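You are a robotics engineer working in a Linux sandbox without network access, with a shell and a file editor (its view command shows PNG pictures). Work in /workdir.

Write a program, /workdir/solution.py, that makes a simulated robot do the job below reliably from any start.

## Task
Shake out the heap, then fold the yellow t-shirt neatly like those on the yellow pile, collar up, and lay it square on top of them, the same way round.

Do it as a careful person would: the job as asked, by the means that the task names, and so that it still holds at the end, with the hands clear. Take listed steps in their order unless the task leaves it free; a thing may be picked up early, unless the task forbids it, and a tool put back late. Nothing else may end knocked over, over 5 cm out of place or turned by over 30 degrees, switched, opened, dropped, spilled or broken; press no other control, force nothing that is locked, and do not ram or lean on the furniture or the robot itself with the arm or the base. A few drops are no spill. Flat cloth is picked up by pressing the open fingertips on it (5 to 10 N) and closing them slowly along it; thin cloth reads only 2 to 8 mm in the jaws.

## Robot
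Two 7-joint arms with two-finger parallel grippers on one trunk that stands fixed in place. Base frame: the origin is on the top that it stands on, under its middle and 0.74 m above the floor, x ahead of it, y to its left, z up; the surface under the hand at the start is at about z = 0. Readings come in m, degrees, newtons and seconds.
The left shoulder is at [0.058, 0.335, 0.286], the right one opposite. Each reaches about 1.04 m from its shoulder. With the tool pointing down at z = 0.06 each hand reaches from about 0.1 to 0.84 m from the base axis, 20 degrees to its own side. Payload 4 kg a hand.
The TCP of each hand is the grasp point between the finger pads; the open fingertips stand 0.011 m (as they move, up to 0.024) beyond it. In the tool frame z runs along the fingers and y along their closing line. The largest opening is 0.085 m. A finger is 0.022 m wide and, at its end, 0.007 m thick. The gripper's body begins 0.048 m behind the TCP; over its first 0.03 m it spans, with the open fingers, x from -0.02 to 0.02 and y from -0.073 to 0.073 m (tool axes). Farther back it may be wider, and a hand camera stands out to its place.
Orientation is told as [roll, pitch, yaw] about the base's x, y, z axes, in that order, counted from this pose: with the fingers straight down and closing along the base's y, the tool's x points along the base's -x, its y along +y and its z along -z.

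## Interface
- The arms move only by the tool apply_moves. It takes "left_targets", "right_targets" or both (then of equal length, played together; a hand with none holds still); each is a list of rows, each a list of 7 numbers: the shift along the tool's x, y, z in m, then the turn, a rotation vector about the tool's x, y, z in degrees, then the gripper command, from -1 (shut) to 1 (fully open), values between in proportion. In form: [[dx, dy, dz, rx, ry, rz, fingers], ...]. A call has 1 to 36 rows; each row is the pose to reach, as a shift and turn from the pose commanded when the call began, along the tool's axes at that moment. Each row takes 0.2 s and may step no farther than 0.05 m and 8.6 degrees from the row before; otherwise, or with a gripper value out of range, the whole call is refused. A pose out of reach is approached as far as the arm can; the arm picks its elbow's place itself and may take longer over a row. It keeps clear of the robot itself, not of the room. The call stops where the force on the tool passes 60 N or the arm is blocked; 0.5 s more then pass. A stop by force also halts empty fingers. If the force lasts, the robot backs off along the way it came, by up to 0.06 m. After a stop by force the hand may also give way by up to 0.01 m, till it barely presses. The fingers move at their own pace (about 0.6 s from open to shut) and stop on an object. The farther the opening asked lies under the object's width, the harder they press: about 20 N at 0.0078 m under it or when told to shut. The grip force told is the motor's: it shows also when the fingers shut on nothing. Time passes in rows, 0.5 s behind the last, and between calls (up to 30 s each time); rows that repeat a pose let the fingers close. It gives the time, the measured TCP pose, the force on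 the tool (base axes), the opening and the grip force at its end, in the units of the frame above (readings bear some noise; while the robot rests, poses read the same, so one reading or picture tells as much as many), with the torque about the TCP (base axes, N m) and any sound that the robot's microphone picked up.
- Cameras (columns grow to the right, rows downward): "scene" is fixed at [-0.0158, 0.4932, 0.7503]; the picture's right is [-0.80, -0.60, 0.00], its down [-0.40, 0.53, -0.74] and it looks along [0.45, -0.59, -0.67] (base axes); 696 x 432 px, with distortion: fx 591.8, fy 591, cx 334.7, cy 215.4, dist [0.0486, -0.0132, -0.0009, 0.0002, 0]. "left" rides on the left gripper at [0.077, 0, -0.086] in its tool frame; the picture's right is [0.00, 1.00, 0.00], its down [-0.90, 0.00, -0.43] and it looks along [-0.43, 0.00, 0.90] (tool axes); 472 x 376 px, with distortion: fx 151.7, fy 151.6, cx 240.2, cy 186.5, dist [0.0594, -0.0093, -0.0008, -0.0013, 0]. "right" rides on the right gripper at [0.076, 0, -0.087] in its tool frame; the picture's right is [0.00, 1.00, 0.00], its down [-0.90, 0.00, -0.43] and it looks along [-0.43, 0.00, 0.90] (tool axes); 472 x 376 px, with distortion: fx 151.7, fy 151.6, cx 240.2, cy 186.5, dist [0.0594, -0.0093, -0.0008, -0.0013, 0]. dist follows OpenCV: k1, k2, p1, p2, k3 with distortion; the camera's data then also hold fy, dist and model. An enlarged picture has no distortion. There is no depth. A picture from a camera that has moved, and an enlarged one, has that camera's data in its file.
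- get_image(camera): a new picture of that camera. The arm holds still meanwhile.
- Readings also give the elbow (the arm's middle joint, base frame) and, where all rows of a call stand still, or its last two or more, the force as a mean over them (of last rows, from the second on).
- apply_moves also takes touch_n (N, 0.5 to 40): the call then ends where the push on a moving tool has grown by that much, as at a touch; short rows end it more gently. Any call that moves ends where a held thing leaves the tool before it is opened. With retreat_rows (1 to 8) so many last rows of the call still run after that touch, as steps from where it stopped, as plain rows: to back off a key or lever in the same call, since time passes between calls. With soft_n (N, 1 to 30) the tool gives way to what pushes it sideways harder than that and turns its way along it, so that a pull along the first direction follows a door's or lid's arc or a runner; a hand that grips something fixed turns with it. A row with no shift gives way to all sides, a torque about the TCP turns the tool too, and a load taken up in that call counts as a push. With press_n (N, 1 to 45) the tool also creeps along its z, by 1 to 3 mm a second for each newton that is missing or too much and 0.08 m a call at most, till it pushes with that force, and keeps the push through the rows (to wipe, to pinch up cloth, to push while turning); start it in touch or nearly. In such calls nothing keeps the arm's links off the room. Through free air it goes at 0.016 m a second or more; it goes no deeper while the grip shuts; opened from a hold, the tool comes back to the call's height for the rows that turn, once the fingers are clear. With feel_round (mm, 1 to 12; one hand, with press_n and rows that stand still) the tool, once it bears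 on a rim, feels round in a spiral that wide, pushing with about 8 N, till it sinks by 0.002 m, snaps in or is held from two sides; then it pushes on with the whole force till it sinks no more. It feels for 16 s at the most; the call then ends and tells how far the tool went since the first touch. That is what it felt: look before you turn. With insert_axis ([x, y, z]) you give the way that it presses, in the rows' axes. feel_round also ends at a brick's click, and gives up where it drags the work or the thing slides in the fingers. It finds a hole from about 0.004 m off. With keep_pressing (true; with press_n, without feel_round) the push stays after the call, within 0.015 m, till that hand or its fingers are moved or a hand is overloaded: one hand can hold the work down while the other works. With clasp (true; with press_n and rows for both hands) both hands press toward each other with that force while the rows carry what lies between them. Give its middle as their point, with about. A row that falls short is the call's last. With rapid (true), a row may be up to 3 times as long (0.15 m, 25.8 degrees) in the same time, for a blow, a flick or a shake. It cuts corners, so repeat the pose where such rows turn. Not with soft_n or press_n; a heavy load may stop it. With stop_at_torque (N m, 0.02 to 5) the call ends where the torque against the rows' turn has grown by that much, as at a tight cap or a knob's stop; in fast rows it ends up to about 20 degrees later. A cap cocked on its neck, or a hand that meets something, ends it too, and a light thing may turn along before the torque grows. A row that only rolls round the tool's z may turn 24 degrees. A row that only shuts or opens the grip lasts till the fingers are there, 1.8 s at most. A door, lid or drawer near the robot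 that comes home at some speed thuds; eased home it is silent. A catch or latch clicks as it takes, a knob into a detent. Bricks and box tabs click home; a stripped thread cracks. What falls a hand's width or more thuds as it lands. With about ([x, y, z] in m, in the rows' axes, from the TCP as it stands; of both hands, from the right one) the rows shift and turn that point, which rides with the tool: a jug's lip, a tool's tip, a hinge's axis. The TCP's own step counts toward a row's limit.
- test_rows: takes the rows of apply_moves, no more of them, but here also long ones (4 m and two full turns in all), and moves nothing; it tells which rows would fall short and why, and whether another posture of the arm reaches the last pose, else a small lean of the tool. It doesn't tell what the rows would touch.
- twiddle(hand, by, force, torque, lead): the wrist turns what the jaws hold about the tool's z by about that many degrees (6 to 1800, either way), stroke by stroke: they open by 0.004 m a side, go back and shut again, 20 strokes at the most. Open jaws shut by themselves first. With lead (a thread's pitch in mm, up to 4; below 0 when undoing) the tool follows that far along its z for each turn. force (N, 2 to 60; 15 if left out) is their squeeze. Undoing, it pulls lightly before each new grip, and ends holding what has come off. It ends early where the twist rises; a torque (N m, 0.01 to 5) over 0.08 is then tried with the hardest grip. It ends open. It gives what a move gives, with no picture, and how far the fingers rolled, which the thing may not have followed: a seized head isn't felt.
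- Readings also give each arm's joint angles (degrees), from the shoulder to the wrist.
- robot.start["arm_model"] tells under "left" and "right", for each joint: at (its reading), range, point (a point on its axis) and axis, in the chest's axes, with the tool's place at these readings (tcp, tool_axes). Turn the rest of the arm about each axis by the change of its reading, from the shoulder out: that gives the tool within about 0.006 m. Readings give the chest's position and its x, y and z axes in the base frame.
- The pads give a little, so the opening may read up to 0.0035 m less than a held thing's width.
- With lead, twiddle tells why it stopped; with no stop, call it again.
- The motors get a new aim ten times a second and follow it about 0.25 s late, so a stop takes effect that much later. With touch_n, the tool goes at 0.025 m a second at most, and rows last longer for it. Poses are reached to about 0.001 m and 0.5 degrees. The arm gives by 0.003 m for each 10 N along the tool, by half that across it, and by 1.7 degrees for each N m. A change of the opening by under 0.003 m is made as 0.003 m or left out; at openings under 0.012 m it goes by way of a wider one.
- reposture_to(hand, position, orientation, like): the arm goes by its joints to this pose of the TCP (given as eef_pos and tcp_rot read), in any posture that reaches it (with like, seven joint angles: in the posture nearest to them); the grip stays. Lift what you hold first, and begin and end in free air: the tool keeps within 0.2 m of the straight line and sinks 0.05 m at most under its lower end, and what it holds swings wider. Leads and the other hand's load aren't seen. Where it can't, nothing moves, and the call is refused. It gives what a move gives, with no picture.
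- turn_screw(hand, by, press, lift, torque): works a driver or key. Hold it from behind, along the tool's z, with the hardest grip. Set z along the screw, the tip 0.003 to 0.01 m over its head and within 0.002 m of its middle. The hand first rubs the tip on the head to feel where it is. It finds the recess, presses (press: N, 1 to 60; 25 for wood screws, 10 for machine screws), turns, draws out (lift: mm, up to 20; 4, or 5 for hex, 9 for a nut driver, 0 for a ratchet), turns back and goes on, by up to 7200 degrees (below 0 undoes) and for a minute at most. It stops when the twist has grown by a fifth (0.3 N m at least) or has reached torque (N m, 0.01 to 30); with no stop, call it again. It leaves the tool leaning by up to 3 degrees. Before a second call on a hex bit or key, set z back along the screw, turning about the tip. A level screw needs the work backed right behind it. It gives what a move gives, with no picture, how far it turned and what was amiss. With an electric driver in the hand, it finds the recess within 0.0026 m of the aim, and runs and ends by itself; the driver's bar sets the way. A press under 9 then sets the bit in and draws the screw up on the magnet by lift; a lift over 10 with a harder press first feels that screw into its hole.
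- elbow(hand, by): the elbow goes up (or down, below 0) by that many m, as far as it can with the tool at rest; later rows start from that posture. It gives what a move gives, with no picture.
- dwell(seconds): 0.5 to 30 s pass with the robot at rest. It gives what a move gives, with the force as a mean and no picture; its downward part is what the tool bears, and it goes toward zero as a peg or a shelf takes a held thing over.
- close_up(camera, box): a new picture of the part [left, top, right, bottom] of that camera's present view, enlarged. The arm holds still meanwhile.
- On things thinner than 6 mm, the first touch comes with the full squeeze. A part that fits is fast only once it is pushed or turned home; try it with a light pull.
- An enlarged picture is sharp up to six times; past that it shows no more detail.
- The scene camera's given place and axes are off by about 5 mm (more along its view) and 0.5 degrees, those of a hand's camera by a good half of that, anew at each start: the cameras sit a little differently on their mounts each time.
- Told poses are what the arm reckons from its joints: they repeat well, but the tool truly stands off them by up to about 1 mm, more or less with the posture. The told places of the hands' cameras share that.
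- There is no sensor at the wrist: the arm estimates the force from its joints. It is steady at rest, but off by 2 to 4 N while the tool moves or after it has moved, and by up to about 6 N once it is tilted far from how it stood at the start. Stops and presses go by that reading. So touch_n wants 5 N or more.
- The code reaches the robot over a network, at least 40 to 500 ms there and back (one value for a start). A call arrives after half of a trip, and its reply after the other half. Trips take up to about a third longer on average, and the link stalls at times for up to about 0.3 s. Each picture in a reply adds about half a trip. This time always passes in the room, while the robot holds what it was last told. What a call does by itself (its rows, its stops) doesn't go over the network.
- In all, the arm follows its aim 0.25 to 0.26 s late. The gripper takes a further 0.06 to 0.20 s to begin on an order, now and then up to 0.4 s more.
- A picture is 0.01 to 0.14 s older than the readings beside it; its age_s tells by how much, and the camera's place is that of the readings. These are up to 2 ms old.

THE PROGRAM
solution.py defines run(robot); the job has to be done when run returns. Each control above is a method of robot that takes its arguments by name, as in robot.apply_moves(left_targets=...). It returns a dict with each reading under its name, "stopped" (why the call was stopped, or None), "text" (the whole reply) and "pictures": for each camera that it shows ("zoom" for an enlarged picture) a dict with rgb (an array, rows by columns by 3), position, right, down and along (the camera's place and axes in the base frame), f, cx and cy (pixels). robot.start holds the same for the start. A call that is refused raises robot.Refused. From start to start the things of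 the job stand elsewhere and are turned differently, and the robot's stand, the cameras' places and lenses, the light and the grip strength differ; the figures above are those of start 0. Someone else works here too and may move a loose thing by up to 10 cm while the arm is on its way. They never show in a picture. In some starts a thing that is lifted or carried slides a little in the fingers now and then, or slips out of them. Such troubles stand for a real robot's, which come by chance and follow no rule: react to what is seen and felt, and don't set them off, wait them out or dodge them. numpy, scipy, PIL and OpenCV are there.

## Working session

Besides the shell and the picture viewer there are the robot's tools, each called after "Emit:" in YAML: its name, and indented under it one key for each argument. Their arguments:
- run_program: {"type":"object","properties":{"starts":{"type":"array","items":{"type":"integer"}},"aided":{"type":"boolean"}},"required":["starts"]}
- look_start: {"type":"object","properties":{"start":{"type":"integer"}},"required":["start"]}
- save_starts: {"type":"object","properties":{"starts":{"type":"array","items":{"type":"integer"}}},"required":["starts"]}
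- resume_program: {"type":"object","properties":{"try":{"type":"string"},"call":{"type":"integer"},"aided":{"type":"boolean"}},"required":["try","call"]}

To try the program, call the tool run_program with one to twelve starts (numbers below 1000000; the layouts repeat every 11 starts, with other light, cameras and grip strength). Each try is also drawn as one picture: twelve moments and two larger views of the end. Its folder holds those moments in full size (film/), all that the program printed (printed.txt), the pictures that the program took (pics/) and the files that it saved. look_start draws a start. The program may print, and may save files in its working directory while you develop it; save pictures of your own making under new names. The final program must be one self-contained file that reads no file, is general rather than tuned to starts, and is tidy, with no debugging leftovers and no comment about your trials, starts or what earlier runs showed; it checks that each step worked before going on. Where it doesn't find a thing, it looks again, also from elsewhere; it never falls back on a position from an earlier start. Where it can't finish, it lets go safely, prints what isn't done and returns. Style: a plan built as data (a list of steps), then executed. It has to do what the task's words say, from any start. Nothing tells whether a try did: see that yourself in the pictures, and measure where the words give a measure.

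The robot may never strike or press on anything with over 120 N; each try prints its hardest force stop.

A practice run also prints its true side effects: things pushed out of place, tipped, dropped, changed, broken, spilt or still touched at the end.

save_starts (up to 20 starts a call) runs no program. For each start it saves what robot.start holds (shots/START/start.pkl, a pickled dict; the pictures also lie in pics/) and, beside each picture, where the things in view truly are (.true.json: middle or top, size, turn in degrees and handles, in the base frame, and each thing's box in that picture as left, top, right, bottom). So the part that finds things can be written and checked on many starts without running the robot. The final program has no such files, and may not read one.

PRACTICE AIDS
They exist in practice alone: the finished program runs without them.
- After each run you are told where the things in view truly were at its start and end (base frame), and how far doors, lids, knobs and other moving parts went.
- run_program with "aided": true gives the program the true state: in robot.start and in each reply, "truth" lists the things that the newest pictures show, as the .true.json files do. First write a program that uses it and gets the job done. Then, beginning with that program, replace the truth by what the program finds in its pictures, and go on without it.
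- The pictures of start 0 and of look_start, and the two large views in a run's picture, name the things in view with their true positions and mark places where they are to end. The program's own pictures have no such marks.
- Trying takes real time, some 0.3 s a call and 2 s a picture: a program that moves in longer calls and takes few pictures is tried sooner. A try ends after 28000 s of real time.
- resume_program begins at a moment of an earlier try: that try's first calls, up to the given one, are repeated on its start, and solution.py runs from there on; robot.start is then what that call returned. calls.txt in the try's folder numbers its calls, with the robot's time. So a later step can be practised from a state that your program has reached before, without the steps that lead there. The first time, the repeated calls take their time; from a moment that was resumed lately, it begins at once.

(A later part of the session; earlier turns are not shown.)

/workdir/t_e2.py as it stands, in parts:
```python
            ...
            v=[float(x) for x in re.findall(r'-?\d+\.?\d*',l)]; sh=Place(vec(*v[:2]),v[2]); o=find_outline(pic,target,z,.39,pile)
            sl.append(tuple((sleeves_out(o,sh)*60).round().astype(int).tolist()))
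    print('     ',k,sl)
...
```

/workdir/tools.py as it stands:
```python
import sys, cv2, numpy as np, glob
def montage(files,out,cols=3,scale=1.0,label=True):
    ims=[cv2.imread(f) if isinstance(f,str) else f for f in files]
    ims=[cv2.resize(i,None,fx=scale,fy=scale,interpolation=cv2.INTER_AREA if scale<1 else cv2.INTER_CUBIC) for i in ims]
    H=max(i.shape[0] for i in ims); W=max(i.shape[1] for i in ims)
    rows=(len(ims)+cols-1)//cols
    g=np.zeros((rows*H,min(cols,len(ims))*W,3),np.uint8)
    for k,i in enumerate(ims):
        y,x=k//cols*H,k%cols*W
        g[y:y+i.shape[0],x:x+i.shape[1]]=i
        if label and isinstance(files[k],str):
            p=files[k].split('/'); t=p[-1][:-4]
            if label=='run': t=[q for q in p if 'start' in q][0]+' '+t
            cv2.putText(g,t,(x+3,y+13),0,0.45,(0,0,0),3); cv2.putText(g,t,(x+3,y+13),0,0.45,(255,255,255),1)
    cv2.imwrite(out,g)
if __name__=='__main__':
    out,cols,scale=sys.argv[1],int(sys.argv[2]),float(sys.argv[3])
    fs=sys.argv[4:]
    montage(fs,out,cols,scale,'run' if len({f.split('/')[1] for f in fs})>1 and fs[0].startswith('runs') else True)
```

Emit:
run_program:
  starts: [185,186,187,188,189,190,191,192,193,194,195,196]
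  aided: true

```text
start 185: the program ran to its end; ended at 359 s after 148 calls; force stops 0; side effects: none; picture: runs/033_start185/film.png
truly, at the start (base frame, m): yellow t-shirt middle [0.288, 0.059, 0.035], its own corners (two of the hem, then the upper outer ends) [[0.309, -0.03, 0.015], [0.322, 0.054, 0.002], [0.36, 0.129, 0.001], [0.198, 0.02, 0.004]], the middle of its top edge [0.247, 0.145, 0.004], 22% lying open; steel collar middle [0.348, -0.12, 0.006], turned -94.0 degrees; moistener foot middle [0.238, -0.12, 0.008], turned -90.0 degrees; folded yellow t-shirt middle [0.176, 0.514, 0.03], turned -96.0 degrees; folded yellow t-shirt middle [0.17, 0.519, 0.01], turned -99.0 degrees; moistener leaflet middle [0.572, -0.245, 0.133], turned -90.0 degrees; white roller middle [0.306, -0.25, 0.022], turned 1.0 degrees; felt wick middle [0.383, -0.25, 0.009], turned -90.0 degrees; roller chock middle [0.308, -0.25, 0.006], turned -90.0 degrees; blue well middle [0.223, -0.25, 0.026], turned -87.0 degrees
truly, at the end (base frame, m): yellow t-shirt middle [0.173, 0.519, 0.056], its own corners (two of the hem, then the upper outer ends) [[0.25, 0.554, 0.045], [0.254, 0.475, 0.048], [0.156, 0.469, 0.05], [0.18, 0.561, 0.05]], the middle of its top edge [0.263, 0.504, 0.042], 27% lying open; folded yellow t-shirt middle [0.176, 0.514, 0.03], turned -96.0 degrees; blue cloth middle [0.303, -0.414, 0.029], its own corners [[0.263, -0.399, 0.005], [0.306, -0.514, 0.007], [0.25, -0.428, 0.044], [0.272, -0.324, 0.016]], 20% lying open; white roller middle [0.306, -0.25, 0.022], turned 1.0 degrees; green tray middle [0.296, -0.443, 0.011], turned -83.0 degrees; blue well middle [0.223, -0.25, 0.026], turned -87.0 degrees; roller chock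 middle [0.308, -0.25, 0.006], turned -90.0 degrees; felt wick middle [0.383, -0.25, 0.009], turned -90.0 degrees

start 186: the program ran to its end; ended at 320 s after 138 calls; force stops 0; side effects: none; picture: runs/033_start186/film.png
truly, at the start (base frame, m): yellow t-shirt middle [0.228, -0.189, 0.035], its own corners (two of the hem, then the upper outer ends) [[0.207, -0.1, 0.015], [0.194, -0.184, 0.002], [0.156, -0.259, 0.001], [0.318, -0.15, 0.004]], the middle of its top edge [0.269, -0.275, 0.004], 22% lying open; folded yellow t-shirt middle [0.361, 0.22, 0.03], turned -83.0 degrees; folded yellow t-shirt middle [0.355, 0.227, 0.01], turned -85.0 degrees
truly, at the end (base frame, m): yellow t-shirt middle [0.356, 0.213, 0.058], its own corners (two of the hem, then the upper outer ends) [[0.421, 0.262, 0.051], [0.42, 0.181, 0.046], [0.366, 0.189, 0.059], [0.35, 0.284, 0.052]], the middle of its top edge [0.434, 0.22, 0.044], 24% lying open; folded yellow t-shirt middle [0.361, 0.22, 0.03], turned -83.0 degrees; folded yellow t-shirt middle [0.355, 0.227, 0.01], turned -85.0 degrees; steel collar middle [0.298, -0.37, 0.006], turned -94.0 degrees; white roller middle [0.256, -0.5, 0.022], turned 1.0 degrees; moistener foot middle [0.188, -0.37, 0.008], turned -90.0 degrees; blue well middle [0.173, -0.5, 0.026], turned -87.0 degrees; felt wick middle [0.333, -0.5, 0.009], turned -90.0 degrees; roller chock middle [0.258, -0.5, 0.006], turned -90.0 degrees; moistener leaflet middle [0.521, -0.495, 0.133], turned -90.0 degrees

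start 187: the program ran to its end; ended at 1088 s after 467 calls; force stops 0; side effects: child tee is still touched; picture: runs/033_start187/film.png
truly, at the start (base frame, m): yellow t-shirt middle [0.273, -0.249, 0.03], its own corners (two of the hem, then the upper outer ends) [[0.254, -0.194, 0.002], [0.319, -0.184, 0.002], [0.352, -0.245, 0.002], [0.246, -0.274, 0.001]], the middle of its top edge [0.325, -0.247, 0.038], 21% lying open; folded yellow t-shirt middle [0.256, 0.16, 0.03], turned -82.0 degrees; folded yellow t-shirt middle [0.25, 0.167, 0.01], turned -85.0 degrees; steel collar middle [0.348, -0.42, 0.006], turned -94.0 degrees
truly, at the end (base frame, m): yellow t-shirt middle [0.516, 0.028, 0.005], its own corners (two of the hem, then the upper outer ends) [[0.394, 0.227, 0.002], [0.64, 0.226, 0.016], [0.686, -0.043, 0.001], [0.317, -0.07, 0.005]], the middle of its top edge [0.514, -0.149, 0.002], 90% lying open; folded yellow t-shirt middle [0.256, 0.161, 0.03], turned -82.0 degrees; folded yellow t-shirt middle [0.249, 0.167, 0.01], turned -85.0 degrees
!! see that it  the shirt on the pile is askew and overhanging and creased
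!! spread the s dev time cap
CRASH SystemError('dev time cap')

start 188: the program ran to its end; ended at 424 s after 192 calls; force stops 0; side effects: none; picture: runs/033_start188/film.png
truly, at the start (base frame, m): yellow t-shirt middle [0.273, 0.051, 0.03], its own corners (two of the hem, then the upper outer ends) [[0.254, 0.106, 0.002], [0.32, 0.116, 0.002], [0.353, 0.055, 0.002], [0.246, 0.026, 0.001]], the middle of its top edge [0.325, 0.053, 0.038], 21% lying open; folded yellow t-shirt middle [0.244, 0.489, 0.03], turned -119.0 degrees; folded yellow t-shirt middle [0.236, 0.497, 0.01], turned -122.0 degrees; steel collar middle [0.348, -0.12, 0.006], turned -94.0 degrees; moistener leaflet middle [0.572, -0.245, 0.133], turned -90.0 degrees; moistener foot middle [0.238, -0.12, 0.008], turned -90.0 degrees
truly, at the end (base frame, m): yellow t-shirt middle [0.241, 0.49, 0.056], its own corners (two of the hem, then the upper outer ends) [[0.322, 0.483, 0.052], [0.273, 0.421, 0.057], [0.228, 0.45, 0.049], [0.255, 0.528, 0.054]], the middle of its top edge [0.304, 0.452, 0.042], 27% lying open; folded yellow t-shirt middle [0.244, 0.489, 0.03], turned -119.0 degrees; folded yellow t-shirt middle [0.236, 0.497, 0.01], turned -122.0 degrees; blue cloth middle [0.309, -0.412, 0.027], its own corners [[0.264, -0.399, 0.005], [0.306, -0.516, 0.006], [0.268, -0.431, 0.049], [0.284, -0.315, 0.014]], 22% lying open; white roller middle [0.306, -0.25, 0.022], turned 1.0 degrees; blue well middle [0.223, -0.25, 0.026], turned -87.0 degrees; green tray middle [0.322, -0.432, 0.011], turned -98.0 degrees; roller chock middle [0.308, -0.25, 0.006], turned -90.0 degrees; felt wick middle [0.383, -0.25, 0.009], turned -90.0 degrees

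start 189: the program ran to its end; ended at 1011 s after 450 calls; force stops 0; side effects: child tee is still touched; picture: runs/033_start189/film.png
truly, at the start (base frame, m): yellow t-shirt middle [-0.108, -0.232, 0.035], its own corners (two of the hem, then the upper outer ends) [[-0.156, -0.31, 0.015], [-0.088, -0.26, 0.002], [-0.008, -0.234, 0.001], [-0.2, -0.197, 0.004]], the middle of its top edge [-0.077, -0.143, 0.004], 22% lying open
truly, at the end (base frame, m): yellow t-shirt middle [0.472, 0.207, 0.264], its own corners (two of the hem, then the upper outer ends) [[0.544, 0.362, 0.128], [0.542, 0.36, 0.367], [0.419, 0.165, 0.225], [0.397, 0.101, 0.109]], the middle of its top edge [0.407, 0.084, 0.346], 17% lying open; folded yellow t-shirt middle [0.14, 0.105, 0.03], turned -149.0 degrees; folded yellow t-shirt middle [0.139, 0.114, 0.01], turned -152.0 degrees
!! fold the col the arms found no way
!! see that bot a side is not folded straight
!! fold the col the arms found no way
!! see that bot a side is not folded straight
!! spread the s dev time cap
CRASH SystemError('dev time cap')

start 190: the program ran to its end; ended at 425 s after 177 calls; force stops 0; side effects: none; picture: runs/033_start190/film.png
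truly, at the start (base frame, m): yellow t-shirt middle [-0.097, -0.229, 0.03], its own corners (two of the hem, then the upper outer ends) [[-0.124, -0.281, 0.002], [-0.177, -0.242, 0.002], [-0.156, -0.176, 0.002], [-0.061, -0.231, 0.001]], the middle of its top edge [-0.135, -0.194, 0.038], 20% lying open
truly, at the end (base frame, m): yellow t-shirt middle [0.148, 0.149, 0.056], its own corners (two of the hem, then the upper outer ends) [[0.25, 0.134, 0.052], [0.173, 0.085, 0.042], [0.091, 0.112, 0.049], [0.15, 0.159, 0.046]], the middle of its top edge [0.213, 0.097, 0.045], 26% lying open; folded yellow t-shirt middle [0.159, 0.14, 0.03], turned -129.0 degrees; folded yellow t-shirt middle [0.159, 0.148, 0.01], turned -132.0 degrees; cap plate middle [0.251, 0.499, 0.005], turned -49.0 degrees; cap plate middle [0.209, 0.541, 0.005], turned -41.0 degrees; guide fence middle [0.322, 0.569, 0.008], turned -40.0 degrees

start 191: the program ran to its end; ended at 349 s after 160 calls; force stops 0; side effects: none; picture: runs/033_start191/film.png
truly, at the start (base frame, m): yellow t-shirt middle [0.287, -0.241, 0.035], its own corners (two of the hem, then the upper outer ends) [[0.309, -0.33, 0.015], [0.322, -0.246, 0.002], [0.359, -0.171, 0.001], [0.198, -0.28, 0.004]], the middle of its top edge [0.247, -0.155, 0.004], 22% lying open; steel collar middle [0.348, -0.42, 0.006], turned -94.0 degrees; folded yellow t-shirt middle [0.172, 0.154, 0.03], turned -87.0 degrees; folded yellow t-shirt middle [0.166, 0.158, 0.01], turned -89.0 degrees; moistener foot middle [0.238, -0.42, 0.008], turned -90.0 degrees
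truly, at the end (base frame, m): yellow t-shirt middle [0.17, 0.15, 0.055], its own corners (two of the hem, then the upper outer ends) [[0.263, 0.212, 0.049], [0.267, 0.115, 0.044], [0.159, 0.096, 0.049], [0.15, 0.227, 0.05]], the middle of its top edge [0.255, 0.151, 0.042], 26% lying open; folded yellow t-shirt middle [0.172, 0.154, 0.03], turned -87.0 degrees; folded yellow t-shirt middle [0.166, 0.158, 0.01], turned -89.0 degrees; moistener foot middle [0.238, -0.42, 0.008], turned -90.0 degrees; steel collar middle [0.348, -0.42, 0.006], turned -94.0 degrees; white roller middle [0.306, -0.55, 0.022], turned 1.0 degrees; blue well middle [0.223, -0.55, 0.026], turned -87.0 degrees; roller chock middle [0.308, -0.55, 0.006], turned -90.0 degrees; felt wick middle [0.383, -0.55, 0.009], turned -90.0 degrees

start 192: the program ran to its end; ended at 1031 s after 420 calls; force stops 0; side effects: child tee is still touched; picture: runs/033_start192/film.png
truly, at the start (base frame, m): yellow t-shirt middle [0.278, -0.239, 0.035], its own corners (two of the hem, then the upper outer ends) [[0.257, -0.15, 0.015], [0.244, -0.234, 0.002], [0.206, -0.309, 0.001], [0.368, -0.2, 0.004]], the middle of its top edge [0.319, -0.325, 0.004], 22% lying open; folded yellow t-shirt middle [0.232, 0.144, 0.03], turned -112.0 degrees; steel collar middle [0.348, -0.42, 0.006], turned -94.0 degrees; folded yellow t-shirt middle [0.224, 0.15, 0.01], turned -115.0 degrees; moistener foot middle [0.238, -0.42, 0.008], turned -90.0 degrees; moistener leaflet middle [0.571, -0.545, 0.133], turned -90.0 degrees
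truly, at the end (base frame, m): yellow t-shirt middle [0.098, 0.195, 0.172], its own corners (two of the hem, then the upper outer ends) [[0.136, 0.229, 0.204], [0.102, 0.139, 0.209], [0.09, 0.158, 0.186], [0.116, 0.258, 0.159]], the middle of its top edge [0.122, 0.183, 0.195], 14% lying open; folded yellow t-shirt middle [0.218, 0.141, 0.03], turned -117.0 degrees; folded yellow t-shirt middle [0.223, 0.15, 0.01], turned -115.0 degrees; cap plate middle [0.025, 0.53, 0.005], turned -4.0 degrees
!! spread the s the shirt did not come open
!! lay it on th dev time cap
CRASH SystemError('dev time cap')

start 193: the program ran to its end; ended at 917 s after 421 calls; force stops 0; side effects: none; picture: runs/033_start193/film.png
truly, at the start (base frame, m): yellow t-shirt middle [0.243, -0.181, 0.03], its own corners (two of the hem, then the upper outer ends) [[0.262, -0.237, 0.002], [0.196, -0.246, 0.002], [0.163, -0.185, 0.002], [0.27, -0.156, 0.001]], the middle of its top edge [0.191, -0.183, 0.038], 20% lying open; folded yellow t-shirt middle [0.312, 0.201, 0.03], turned -78.0 degrees; folded yellow t-shirt middle [0.305, 0.208, 0.01], turned -81.0 degrees; steel collar middle [0.298, -0.37, 0.006], turned -94.0 degrees
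truly, at the end (base frame, m): yellow t-shirt middle [0.302, 0.193, 0.058], its own corners (two of the hem, then the upper outer ends) [[0.377, 0.259, 0.048], [0.388, 0.175, 0.046], [0.3, 0.147, 0.049], [0.312, 0.195, 0.053]], the middle of its top edge [0.384, 0.218, 0.043], 25% lying open; folded yellow t-shirt middle [0.312, 0.201, 0.03], turned -78.0 degrees; folded yellow t-shirt middle [0.305, 0.208, 0.01], turned -81.0 degrees; steel collar middle [0.298, -0.37, 0.006], turned -94.0 degrees; white roller middle [0.256, -0.5, 0.022], turned 1.0 degrees; moistener foot middle [0.188, -0.37, 0.008], turned -90.0 degrees; blue well middle [0.173, -0.5, 0.026], turned -87.0 degrees; roller chock middle [0.258, -0.5, 0.006], turned -90.0 degrees; felt wick middle [0.333, -0.5, 0.009], turned -90.0 degrees; moistener leaflet middle [0.521, -0.495, 0.133], turned -90.0 degrees
!! see that it  the shirt on the pile is creased

start 194: the program ran to its end; ended at 312 s after 132 calls; force stops 0; side effects: none; picture: runs/033_start194/film.png
truly, at the start (base frame, m): yellow t-shirt middle [0.243, -0.181, 0.03], its own corners (two of the hem, then the upper outer ends) [[0.262, -0.237, 0.002], [0.196, -0.246, 0.002], [0.163, -0.185, 0.002], [0.27, -0.156, 0.001]], the middle of its top edge [0.191, -0.183, 0.038], 20% lying open; folded yellow t-shirt middle [0.373, 0.265, 0.03], turned -59.0 degrees; folded yellow t-shirt middle [0.364, 0.265, 0.01], turned -62.0 degrees; steel collar middle [0.298, -0.37, 0.006], turned -94.0 degrees
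truly, at the end (base frame, m): yellow t-shirt middle [0.365, 0.258, 0.057], its own corners (two of the hem, then the upper outer ends) [[0.402, 0.333, 0.049], [0.463, 0.259, 0.048], [0.388, 0.209, 0.05], [0.356, 0.258, 0.045]], the middle of its top edge [0.433, 0.306, 0.047], 25% lying open; folded yellow t-shirt middle [0.373, 0.265, 0.03], turned -59.0 degrees; folded yellow t-shirt middle [0.364, 0.265, 0.01], turned -62.0 degrees; steel collar middle [0.298, -0.37, 0.006], turned -94.0 degrees; white roller middle [0.256, -0.5, 0.022], turned 1.0 degrees; moistener foot middle [0.188, -0.37, 0.008], turned -90.0 degrees; blue well middle [0.173, -0.5, 0.026], turned -87.0 degrees; roller chock middle [0.258, -0.5, 0.006], turned -90.0 degrees; felt wick middle [0.333, -0.5, 0.009], turned -90.0 degrees; moistener leaflet middle [0.521, -0.495, 0.133], turned -90.0 degrees

start 195: the program ran to its end; ended at 690 s after 319 calls; force stops 0; side effects: none; picture: runs/033_start195/film.png
truly, at the start (base frame, m): yellow t-shirt middle [0.223, -0.199, 0.03], its own corners (two of the hem, then the upper outer ends) [[0.204, -0.144, 0.002], [0.27, -0.134, 0.002], [0.303, -0.195, 0.002], [0.196, -0.224, 0.001]], the middle of its top edge [0.275, -0.197, 0.038], 21% lying open; folded yellow t-shirt middle [0.314, 0.254, 0.03], turned -70.0 degrees; folded yellow t-shirt middle [0.306, 0.26, 0.01], turned -73.0 degrees; steel collar middle [0.298, -0.37, 0.006], turned -94.0 degrees
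truly, at the end (base frame, m): yellow t-shirt middle [0.303, 0.247, 0.056], its own corners (two of the hem, then the upper outer ends) [[0.354, 0.297, 0.042], [0.397, 0.228, 0.048], [0.304, 0.194, 0.049], [0.275, 0.298, 0.05]], the middle of its top edge [0.391, 0.272, 0.048], 26% lying open; folded yellow t-shirt middle [0.315, 0.254, 0.03], turned -70.0 degrees; folded yellow t-shirt middle [0.306, 0.26, 0.01], turned -73.0 degrees; steel collar middle [0.298, -0.37, 0.006], turned -94.0 degrees; white roller middle [0.257, -0.5, 0.022], turned 1.0 degrees; moistener foot middle [0.188, -0.37, 0.008], turned -90.0 degrees; blue well middle [0.173, -0.5, 0.026], turned -87.0 degrees; roller chock middle [0.258, -0.5, 0.006], turned -90.0 degrees; felt wick middle [0.333, -0.5, 0.009], turned -90.0 degrees; moistener leaflet middle [0.522, -0.495, 0.133], turned -90.0 degrees
!! see that it  the shirt on the pile is too small and lumpy

start 196: the program ran to its end; ended at 1026 s after 425 calls; force stops 0; side effects: child tee is still touched; picture: runs/033_start196/film.png
truly, at the start (base frame, m): yellow t-shirt middle [0.288, 0.059, 0.035], its own corners (two of the hem, then the upper outer ends) [[0.309, -0.03, 0.015], [0.322, 0.054, 0.002], [0.36, 0.129, 0.001], [0.198, 0.02, 0.004]], the middle of its top edge [0.247, 0.145, 0.004], 22% lying open; folded yellow t-shirt middle [0.176, 0.514, 0.03], turned -96.0 degrees; steel collar middle [0.348, -0.12, 0.006], turned -94.0 degrees; folded yellow t-shirt middle [0.17, 0.519, 0.01], turned -99.0 degrees; moistener foot middle [0.238, -0.12, 0.008], turned -90.0 degrees; moistener leaflet middle [0.572, -0.245, 0.133], turned -90.0 degrees
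truly, at the end (base frame, m): yellow t-shirt middle [0.31, 0.146, 0.249], its own corners (two of the hem, then the upper outer ends) [[0.244, 0.256, 0.433], [0.418, 0.084, 0.425], [0.434, 0.053, 0.143], [0.219, 0.265, 0.124]], the middle of its top edge [0.298, 0.145, 0.08], 21% lying open
!! see that it  the shirt on the pile is askew
!! spread the s dev time cap
CRASH SystemError('dev time cap')
```

```bash
cd /workdir; export OMP_NUM_THREADS=1 OPENBLAS_NUM_THREADS=1; sed -i 's/sleeves_out(o,sh)\*60/vec(sleeve_area(o,sh))*1e4/' t_e2.py; python3 t_sl.py 033
```

```text
(no output)
```

View /workdir/tmp/m.png

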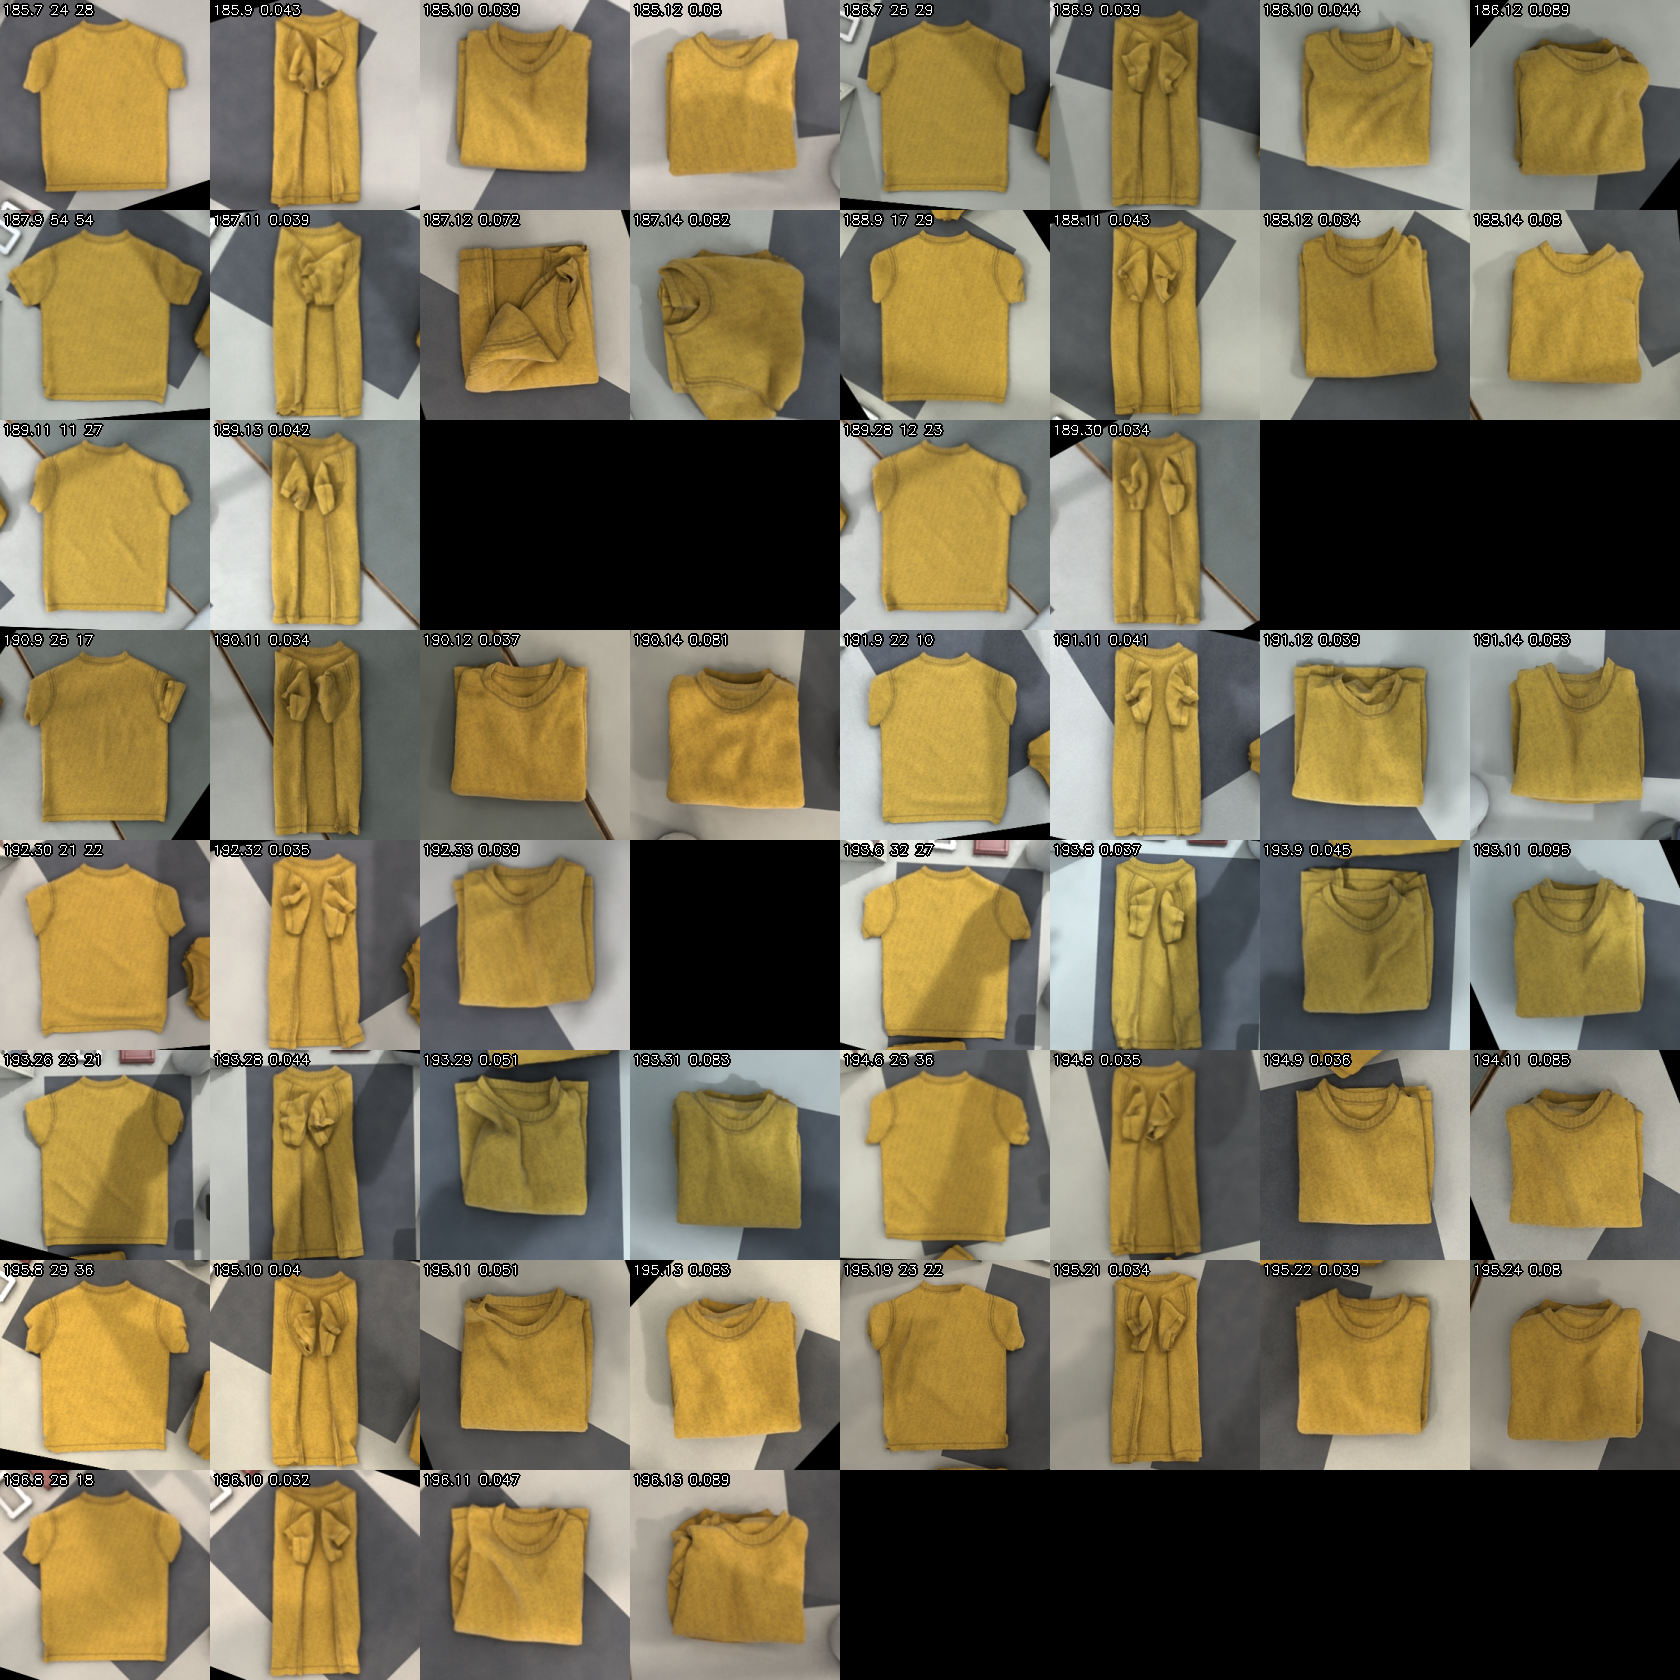

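```bash
cd /workdir; cat lg.py strip.py; grep -vE '^  #' runs/033_start189/log.txt | grep -n -A25 'STEP fold the collar' | cut -c1-230 | head -70
```

```text
"""lg.py RUN_START from to : compact log"""
import sys,re
f=open(f'runs/{sys.argv[1]}/log.txt').read().split('\n')[int(sys.argv[2])-1:int(sys.argv[3])]
for l in f:
    l=re.sub(r' F\[[^\]]*\]| \(\d+s\)| e\d\.\d\d','',l); l=re.sub(r"'by': (\d\.\d\d\d)\d*",r'\1',l); l=l.replace('hand out of reach, approached as far as the arm can','OOR').replace(', ',','); l=re.sub(r'(?<![\d.])0\.','.',l); l=re.sub(r'(\d)\.0(?=[,\]])',r'\1',l)
    print(l[:int(sys.argv[4]) if len(sys.argv)>4 else 210])
"""strip.py RUN [maxcols] [scale] [starts...] : one row of annotated looks per start"""
import sys,glob,cv2,numpy as np
run=sys.argv[1]; cols=int(sys.argv[2]); sc=float(sys.argv[3]); first=int(sys.argv[4]); ds=sorted(glob.glob(f'runs/{run}_start*'))
if len(sys.argv)>5: ds=[d for d in ds if d.split('start')[1] in sys.argv[5:]]
ims=[]
for d in ds:
    fs=sorted(glob.glob(d+'/v*.png')); ims+=[cv2.imread(f) for f in (fs[first:] if first<0 else fs[first-1:])]
from tools import montage
montage(ims,'tmp/m.png',cols,sc)
152:== STEP fold the collar down to the hem t 384.6
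153-> take [[0.396, 0.225], [0.533, 0.221]] ([-0.036, 0.999],0.0340,0,0.0010,0.0000,7) (17.8568,(1,0),[182.05, 182.05]) 
154-  strain 2.2 clutterR0 165 at 12.7 of 14 [[0.532, 0.238, 0.026, 181.921, -3.492, 0.055], [0.395, 0.242, 0.026, 184.25, 7.894, 0.018]]
155-  drift 9 of 13 4.7 apartL 26 [[31.0, 27.0, 26.0, 97.0, -12.0, 53.0, 5.0], [60.0, 41.0, -4.0, 72.0, 14.0, 61.0, -55.0]]
156-  drift 0 of 4 4.8 apartL 26 [[31.0, 27.0, 26.0, 97.0, -13.0, 53.0, 6.0], [61.0, 41.0, -3.0, 72.0, 13.0, 61.0, -54.0]]
157-  drift 0 of 3 4.4 apartL 29 [[29.0, 32.0, 26.0, 96.0, -17.0, 54.0, 2.0], [66.0, 50.0, -1.0, 60.0, 15.0, 63.0, -59.0]]
158-  drift 0 of 2 2.8 apartL 29 [[26.0, 39.0, 24.0, 96.0, -19.0, 49.0, 4.0], [63.0, 55.0, -2.0, 59.0, 12.0, 61.0, -60.0]]
159-< take [[0.397, 0.234], [0.533, 0.228]]
160-  strain 3.1 clutterR0 165 at 0.0 of 11 [[0.533, 0.228, 0.005, 182.112, -4.387, -0.461], [0.397, 0.234, 0.005, 181.994, 7.1, 0.147]]
161-  drift 0 of 10 6.9 apartL 27 [[33.0, 45.0, 27.0, 87.0, -17.0, 59.0, -5.0], [57.0, 50.0, -4.0, 72.0, 7.0, 50.0, -61.0]]
162-  drift 0 of 10 5.7 apartL 27 [[31.0, 45.0, 24.0, 87.0, -15.0, 59.0, -6.0], [57.0, 50.0, -4.0, 72.0, 7.0, 50.0, -61.0]]
163-  drift 0 of 9 5.5 apartL 27 [[35.0, 44.0, 25.0, 82.0, -13.0, 65.0, -12.0], [52.0, 43.0, -6.0, 82.0, 5.0, 43.0, -58.0]]
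164-  drift 0 of 9 3.9 apartL 26 [[32.0, 43.0, 19.0, 82.0, -8.0, 64.0, -16.0], [52.0, 43.0, -6.0, 82.0, 5.0, 43.0, -58.0]]
165-  drift 0 of 8 4.9 apartL 26 [[36.0, 44.0, 20.0, 76.0, -7.0, 70.0, -21.0], [47.0, 37.0, -9.0, 90.0, 3.0, 39.0, -55.0]]
166-  drift 0 of 7 5.4 apartL 26 [[40.0, 47.0, 20.0, 68.0, -5.0, 77.0, -26.0], [41.0, 32.0, -12.0, 98.0, 1.0, 34.0, -49.0]]
167-  drift 0 of 6 5.3 apartL 26 [[43.0, 52.0, 21.0, 58.0, -5.0, 85.0, -31.0], [32.0, 28.0, -16.0, 105.0, -2.0, 31.0, -43.0]]
168-  drift 3 of 5 5.2 wallR15 212 [[49.0, 62.0, 19.0, 42.0, -10.0, 85.0, -44.0], [-15.0, 37.0, -43.0, 126.0, -12.0, 12.0, -8.0]]
169-  drift 0 of 2 5.1 wallR15 212 [[49.0, 62.0, 18.0, 42.0, -9.0, 85.0, -44.0], [-15.0, 37.0, -43.0, 126.0, -12.0, 12.0, -8.0]]
170-  drift 1 of 2 19.0 wallR15 212 [[51.0, 65.0, 19.0, 48.0, -11.0, 73.0, -47.0], [-19.0, 49.0, -38.0, 125.0, -40.0, 9.0, 31.0]]
171-  drift 0 of 1 19.0 wallR15 212 [[51.0, 65.0, 18.0, 48.0, -11.0, 73.0, -47.0], [-19.0, 49.0, -38.0, 125.0, -40.0, 9.0, 31.0]]
172-  drift 0 of 1 13.8 wallR15 212 [[51.0, 65.0, 18.0, 48.0, -11.0, 73.0, -47.0], [-14.0, 46.0, -30.0, 126.0, -61.0, 15.0, 51.0]]
173-  SAFE part [[0.54, -0.08, 0.05, 187.52, -0.47, 9.19], [0.41, -0.09, 0.05, 178.08, 2.7, 31.61]]
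174-  drift 0 of 1 12.7 wallR15 212 [[51.0, 65.0, 18.0, 48.0, -11.0, 73.0, -47.0], [-13.0, 46.0, -28.0, 125.0, -63.0, 16.0, 53.0]]
175-  drift 0 of 1 5.4 wallR15 212 [[51.0, 65.0, 18.0, 48.0, -11.0, 73.0, -47.0], [-4.0, 43.0, -16.0, 126.0, -74.0, 24.0, 62.0]]
176-  SAFE part [[0.54, -0.09, 0.03, 188.23, 0.47, 8.39], [0.41, -0.1, 0.03, 177.91, 1.44, 33.12]]
177-  drift 0 of 1 5.5 wallR15 212 [[51.0, 65.0, 18.0, 48.0, -10.0, 73.0, -47.0], [-4.0, 43.0, -16.0, 126.0, -73.0, 24.0, 62.0]]
--
188:!! STEP fold the collar down to the hem Trouble('the arms found no way')
189-> put_down 
190-== STEP see that both sides are folded t 421.3
191-> look [0.469, 0.06] 0.2400 0.0050 P([0.139, 0.105],-59) 
192-< look O([0.477, -0.032],0.0330,True)
193-< folded_to False
194-!! STEP see that both sides are folded Trouble('a side is not folded straight')
195-> put_down 
196-== STEP spread the shirt face down t 427.4
197-> look [0.477, -0.032] 0.2900 0.0050 P([0.139, 0.105],-59) 
198-< look O([0.478, -0.033],0.0343,True)
199-> take [[0.483, 0.052], [0.4, -0.108]] (None,0.0400,0,0.0010,0.0000,7) (1.1756,(0,1),(None,None)) 
200-< take [[0.48, 0.046], [0.402, -0.108]]
201-> stretch 0.4500 
202-< stretch 0.1946
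203-> look [0.427, 0.245] 0.2900 0.0050 P([0.139, 0.105],-59) 
204-< look O([0.553, 0.235],0.0468,True)
205-< find_hem P([0.646, 0.25],26)
206-> hem_lay O([0.553, 0.235],0.0468,True) P([0.646, 0.25],26) None 
207-< hem_lay (92.9903,Haul(0, 1)->[[0.34, -0.1], [0.6, -0.1]])
208-> take [[0.452, 0.257], [0.532, 0.095]] ([[-0.444, 0.896], [0.444, -0.896]],0.0320,0,0.0010,0.0000,7) (15.7297,(0,1),[26.333, 206.333]) 
209-< take [[0.451, 0.264], [0.535, 0.089]]
210-> stretch 0.2620 
211-< stretch 0.2159
212-  drift 11 of 13 2.6 wallR12 209 [[82.0, 39.0, 22.0, 113.0, 25.0, 22.0, 1.0], [16.0, 72.0, -44.0, 40.0, 36.0, 95.0, 50.0]]
213-  drift 0 of 2 2.5 wallR12 209 [[83.0, 39.0, 23.0, 113.0, 24.0, 22.0, 2.0], [16.0, 72.0, -43.0, 40.0, 35.0, 95.0, 51.0]]
--
376:== STEP fold the collar down to the hem t 908.8
377-> take [[0.4, 0.231], [0.534, 0.227]] ([-0.015, 1.0],0.0340,0,0.0010,0.0000,7) (16.0394,(1,0),[180.881, 180.881]) 
378-  drift 9 of 13 4.1 apartL 26 [[25.0, 30.0, 24.0, 93.0, -18.0, 60.0, 11.0], [59.0, 45.0, -9.0, 64.0, 18.0, 70.0, -65.0]]
379-  drift 0 of 4 4.1 apartL 26 [[25.0, 30.0, 24.0, 93.0, -18.0, 60.0, 11.0], [59.0, 46.0, -10.0, 64.0, 19.0, 70.0, -65.0]]
380-  drift 0 of 3 6.7 apartL 29 [[22.0, 34.0, 24.0, 92.0, -21.0, 60.0, 9.0], [63.0, 55.0, -7.0, 49.0, 20.0, 74.0, -68.0]]
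381-  drift 0 of 2 4.3 apartL 29 [[23.0, 41.0, 25.0, 92.0, -23.0, 56.0, 10.0], [60.0, 60.0, -9.0, 50.0, 17.0, 70.0, -67.0]]
382-< take [[0.401, 0.241], [0.533, 0.228]]
383-  strain 2.8 clutterR0 165 at 0.3 of 11 [[0.534, 0.221, 0.024, 181.086, -6.309, 1.914], [0.401, 0.233, 0.025, 181.196, 6.525, 2.3]]
384-  drift 0 of 10 8.3 apartL 27 [[34.0, 45.0, 28.0, 87.0, -17.0, 60.0, -4.0], [54.0, 51.0, -11.0, 71.0, 15.0, 50.0, -67.0]]
385-  drift 0 of 10 7.0 apartL 27 [[32.0, 45.0, 25.0, 87.0, -14.0, 60.0, -6.0], [54.0, 51.0, -11.0, 71.0, 15.0, 50.0, -67.0]]
386-  drift 0 of 9 7.0 apartL 27 [[37.0, 45.0, 26.0, 82.0, -12.0, 65.0, -11.0], [49.0, 44.0, -13.0, 82.0, 14.0, 42.0, -64.0]]
387-  drift 0 of 9 3.9 apartL 26 [[33.0, 44.0, 20.0, 82.0, -8.0, 65.0, -15.0], [49.0, 44.0, -13.0, 82.0, 14.0, 42.0, -64.0]]
388-  drift 0 of 8 5.1 apartL 26 [[37.0, 45.0, 21.0, 75.0, -6.0, 72.0, -20.0], [43.0, 38.0, -16.0, 91.0, 12.0, 36.0, -61.0]]
389-  drift 0 of 7 5.8 apartL 26 [[42.0, 49.0, 22.0, 66.0, -5.0, 80.0, -26.0], [35.0, 33.0, -20.0, 99.0, 9.0, 30.0, -55.0]]
390-  drift 0 of 6 5.7 apartL 26 [[45.0, 53.0, 22.0, 56.0, -4.0, 89.0, -30.0], [25.0, 30.0, -25.0, 106.0, 5.0, 27.0, -48.0]]
391-  drift 0 of 5 3.7 apartL 26 [[46.0, 58.0, 22.0, 46.0, -5.0, 94.0, -34.0], [16.0, 28.0, -29.0, 112.0, 3.0, 23.0, -42.0]]
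```

```bash
cd /workdir; export OMP_NUM_THREADS=1; python3 strip.py 033 9 0.62 3 192 187
```

```text
(no output)
```

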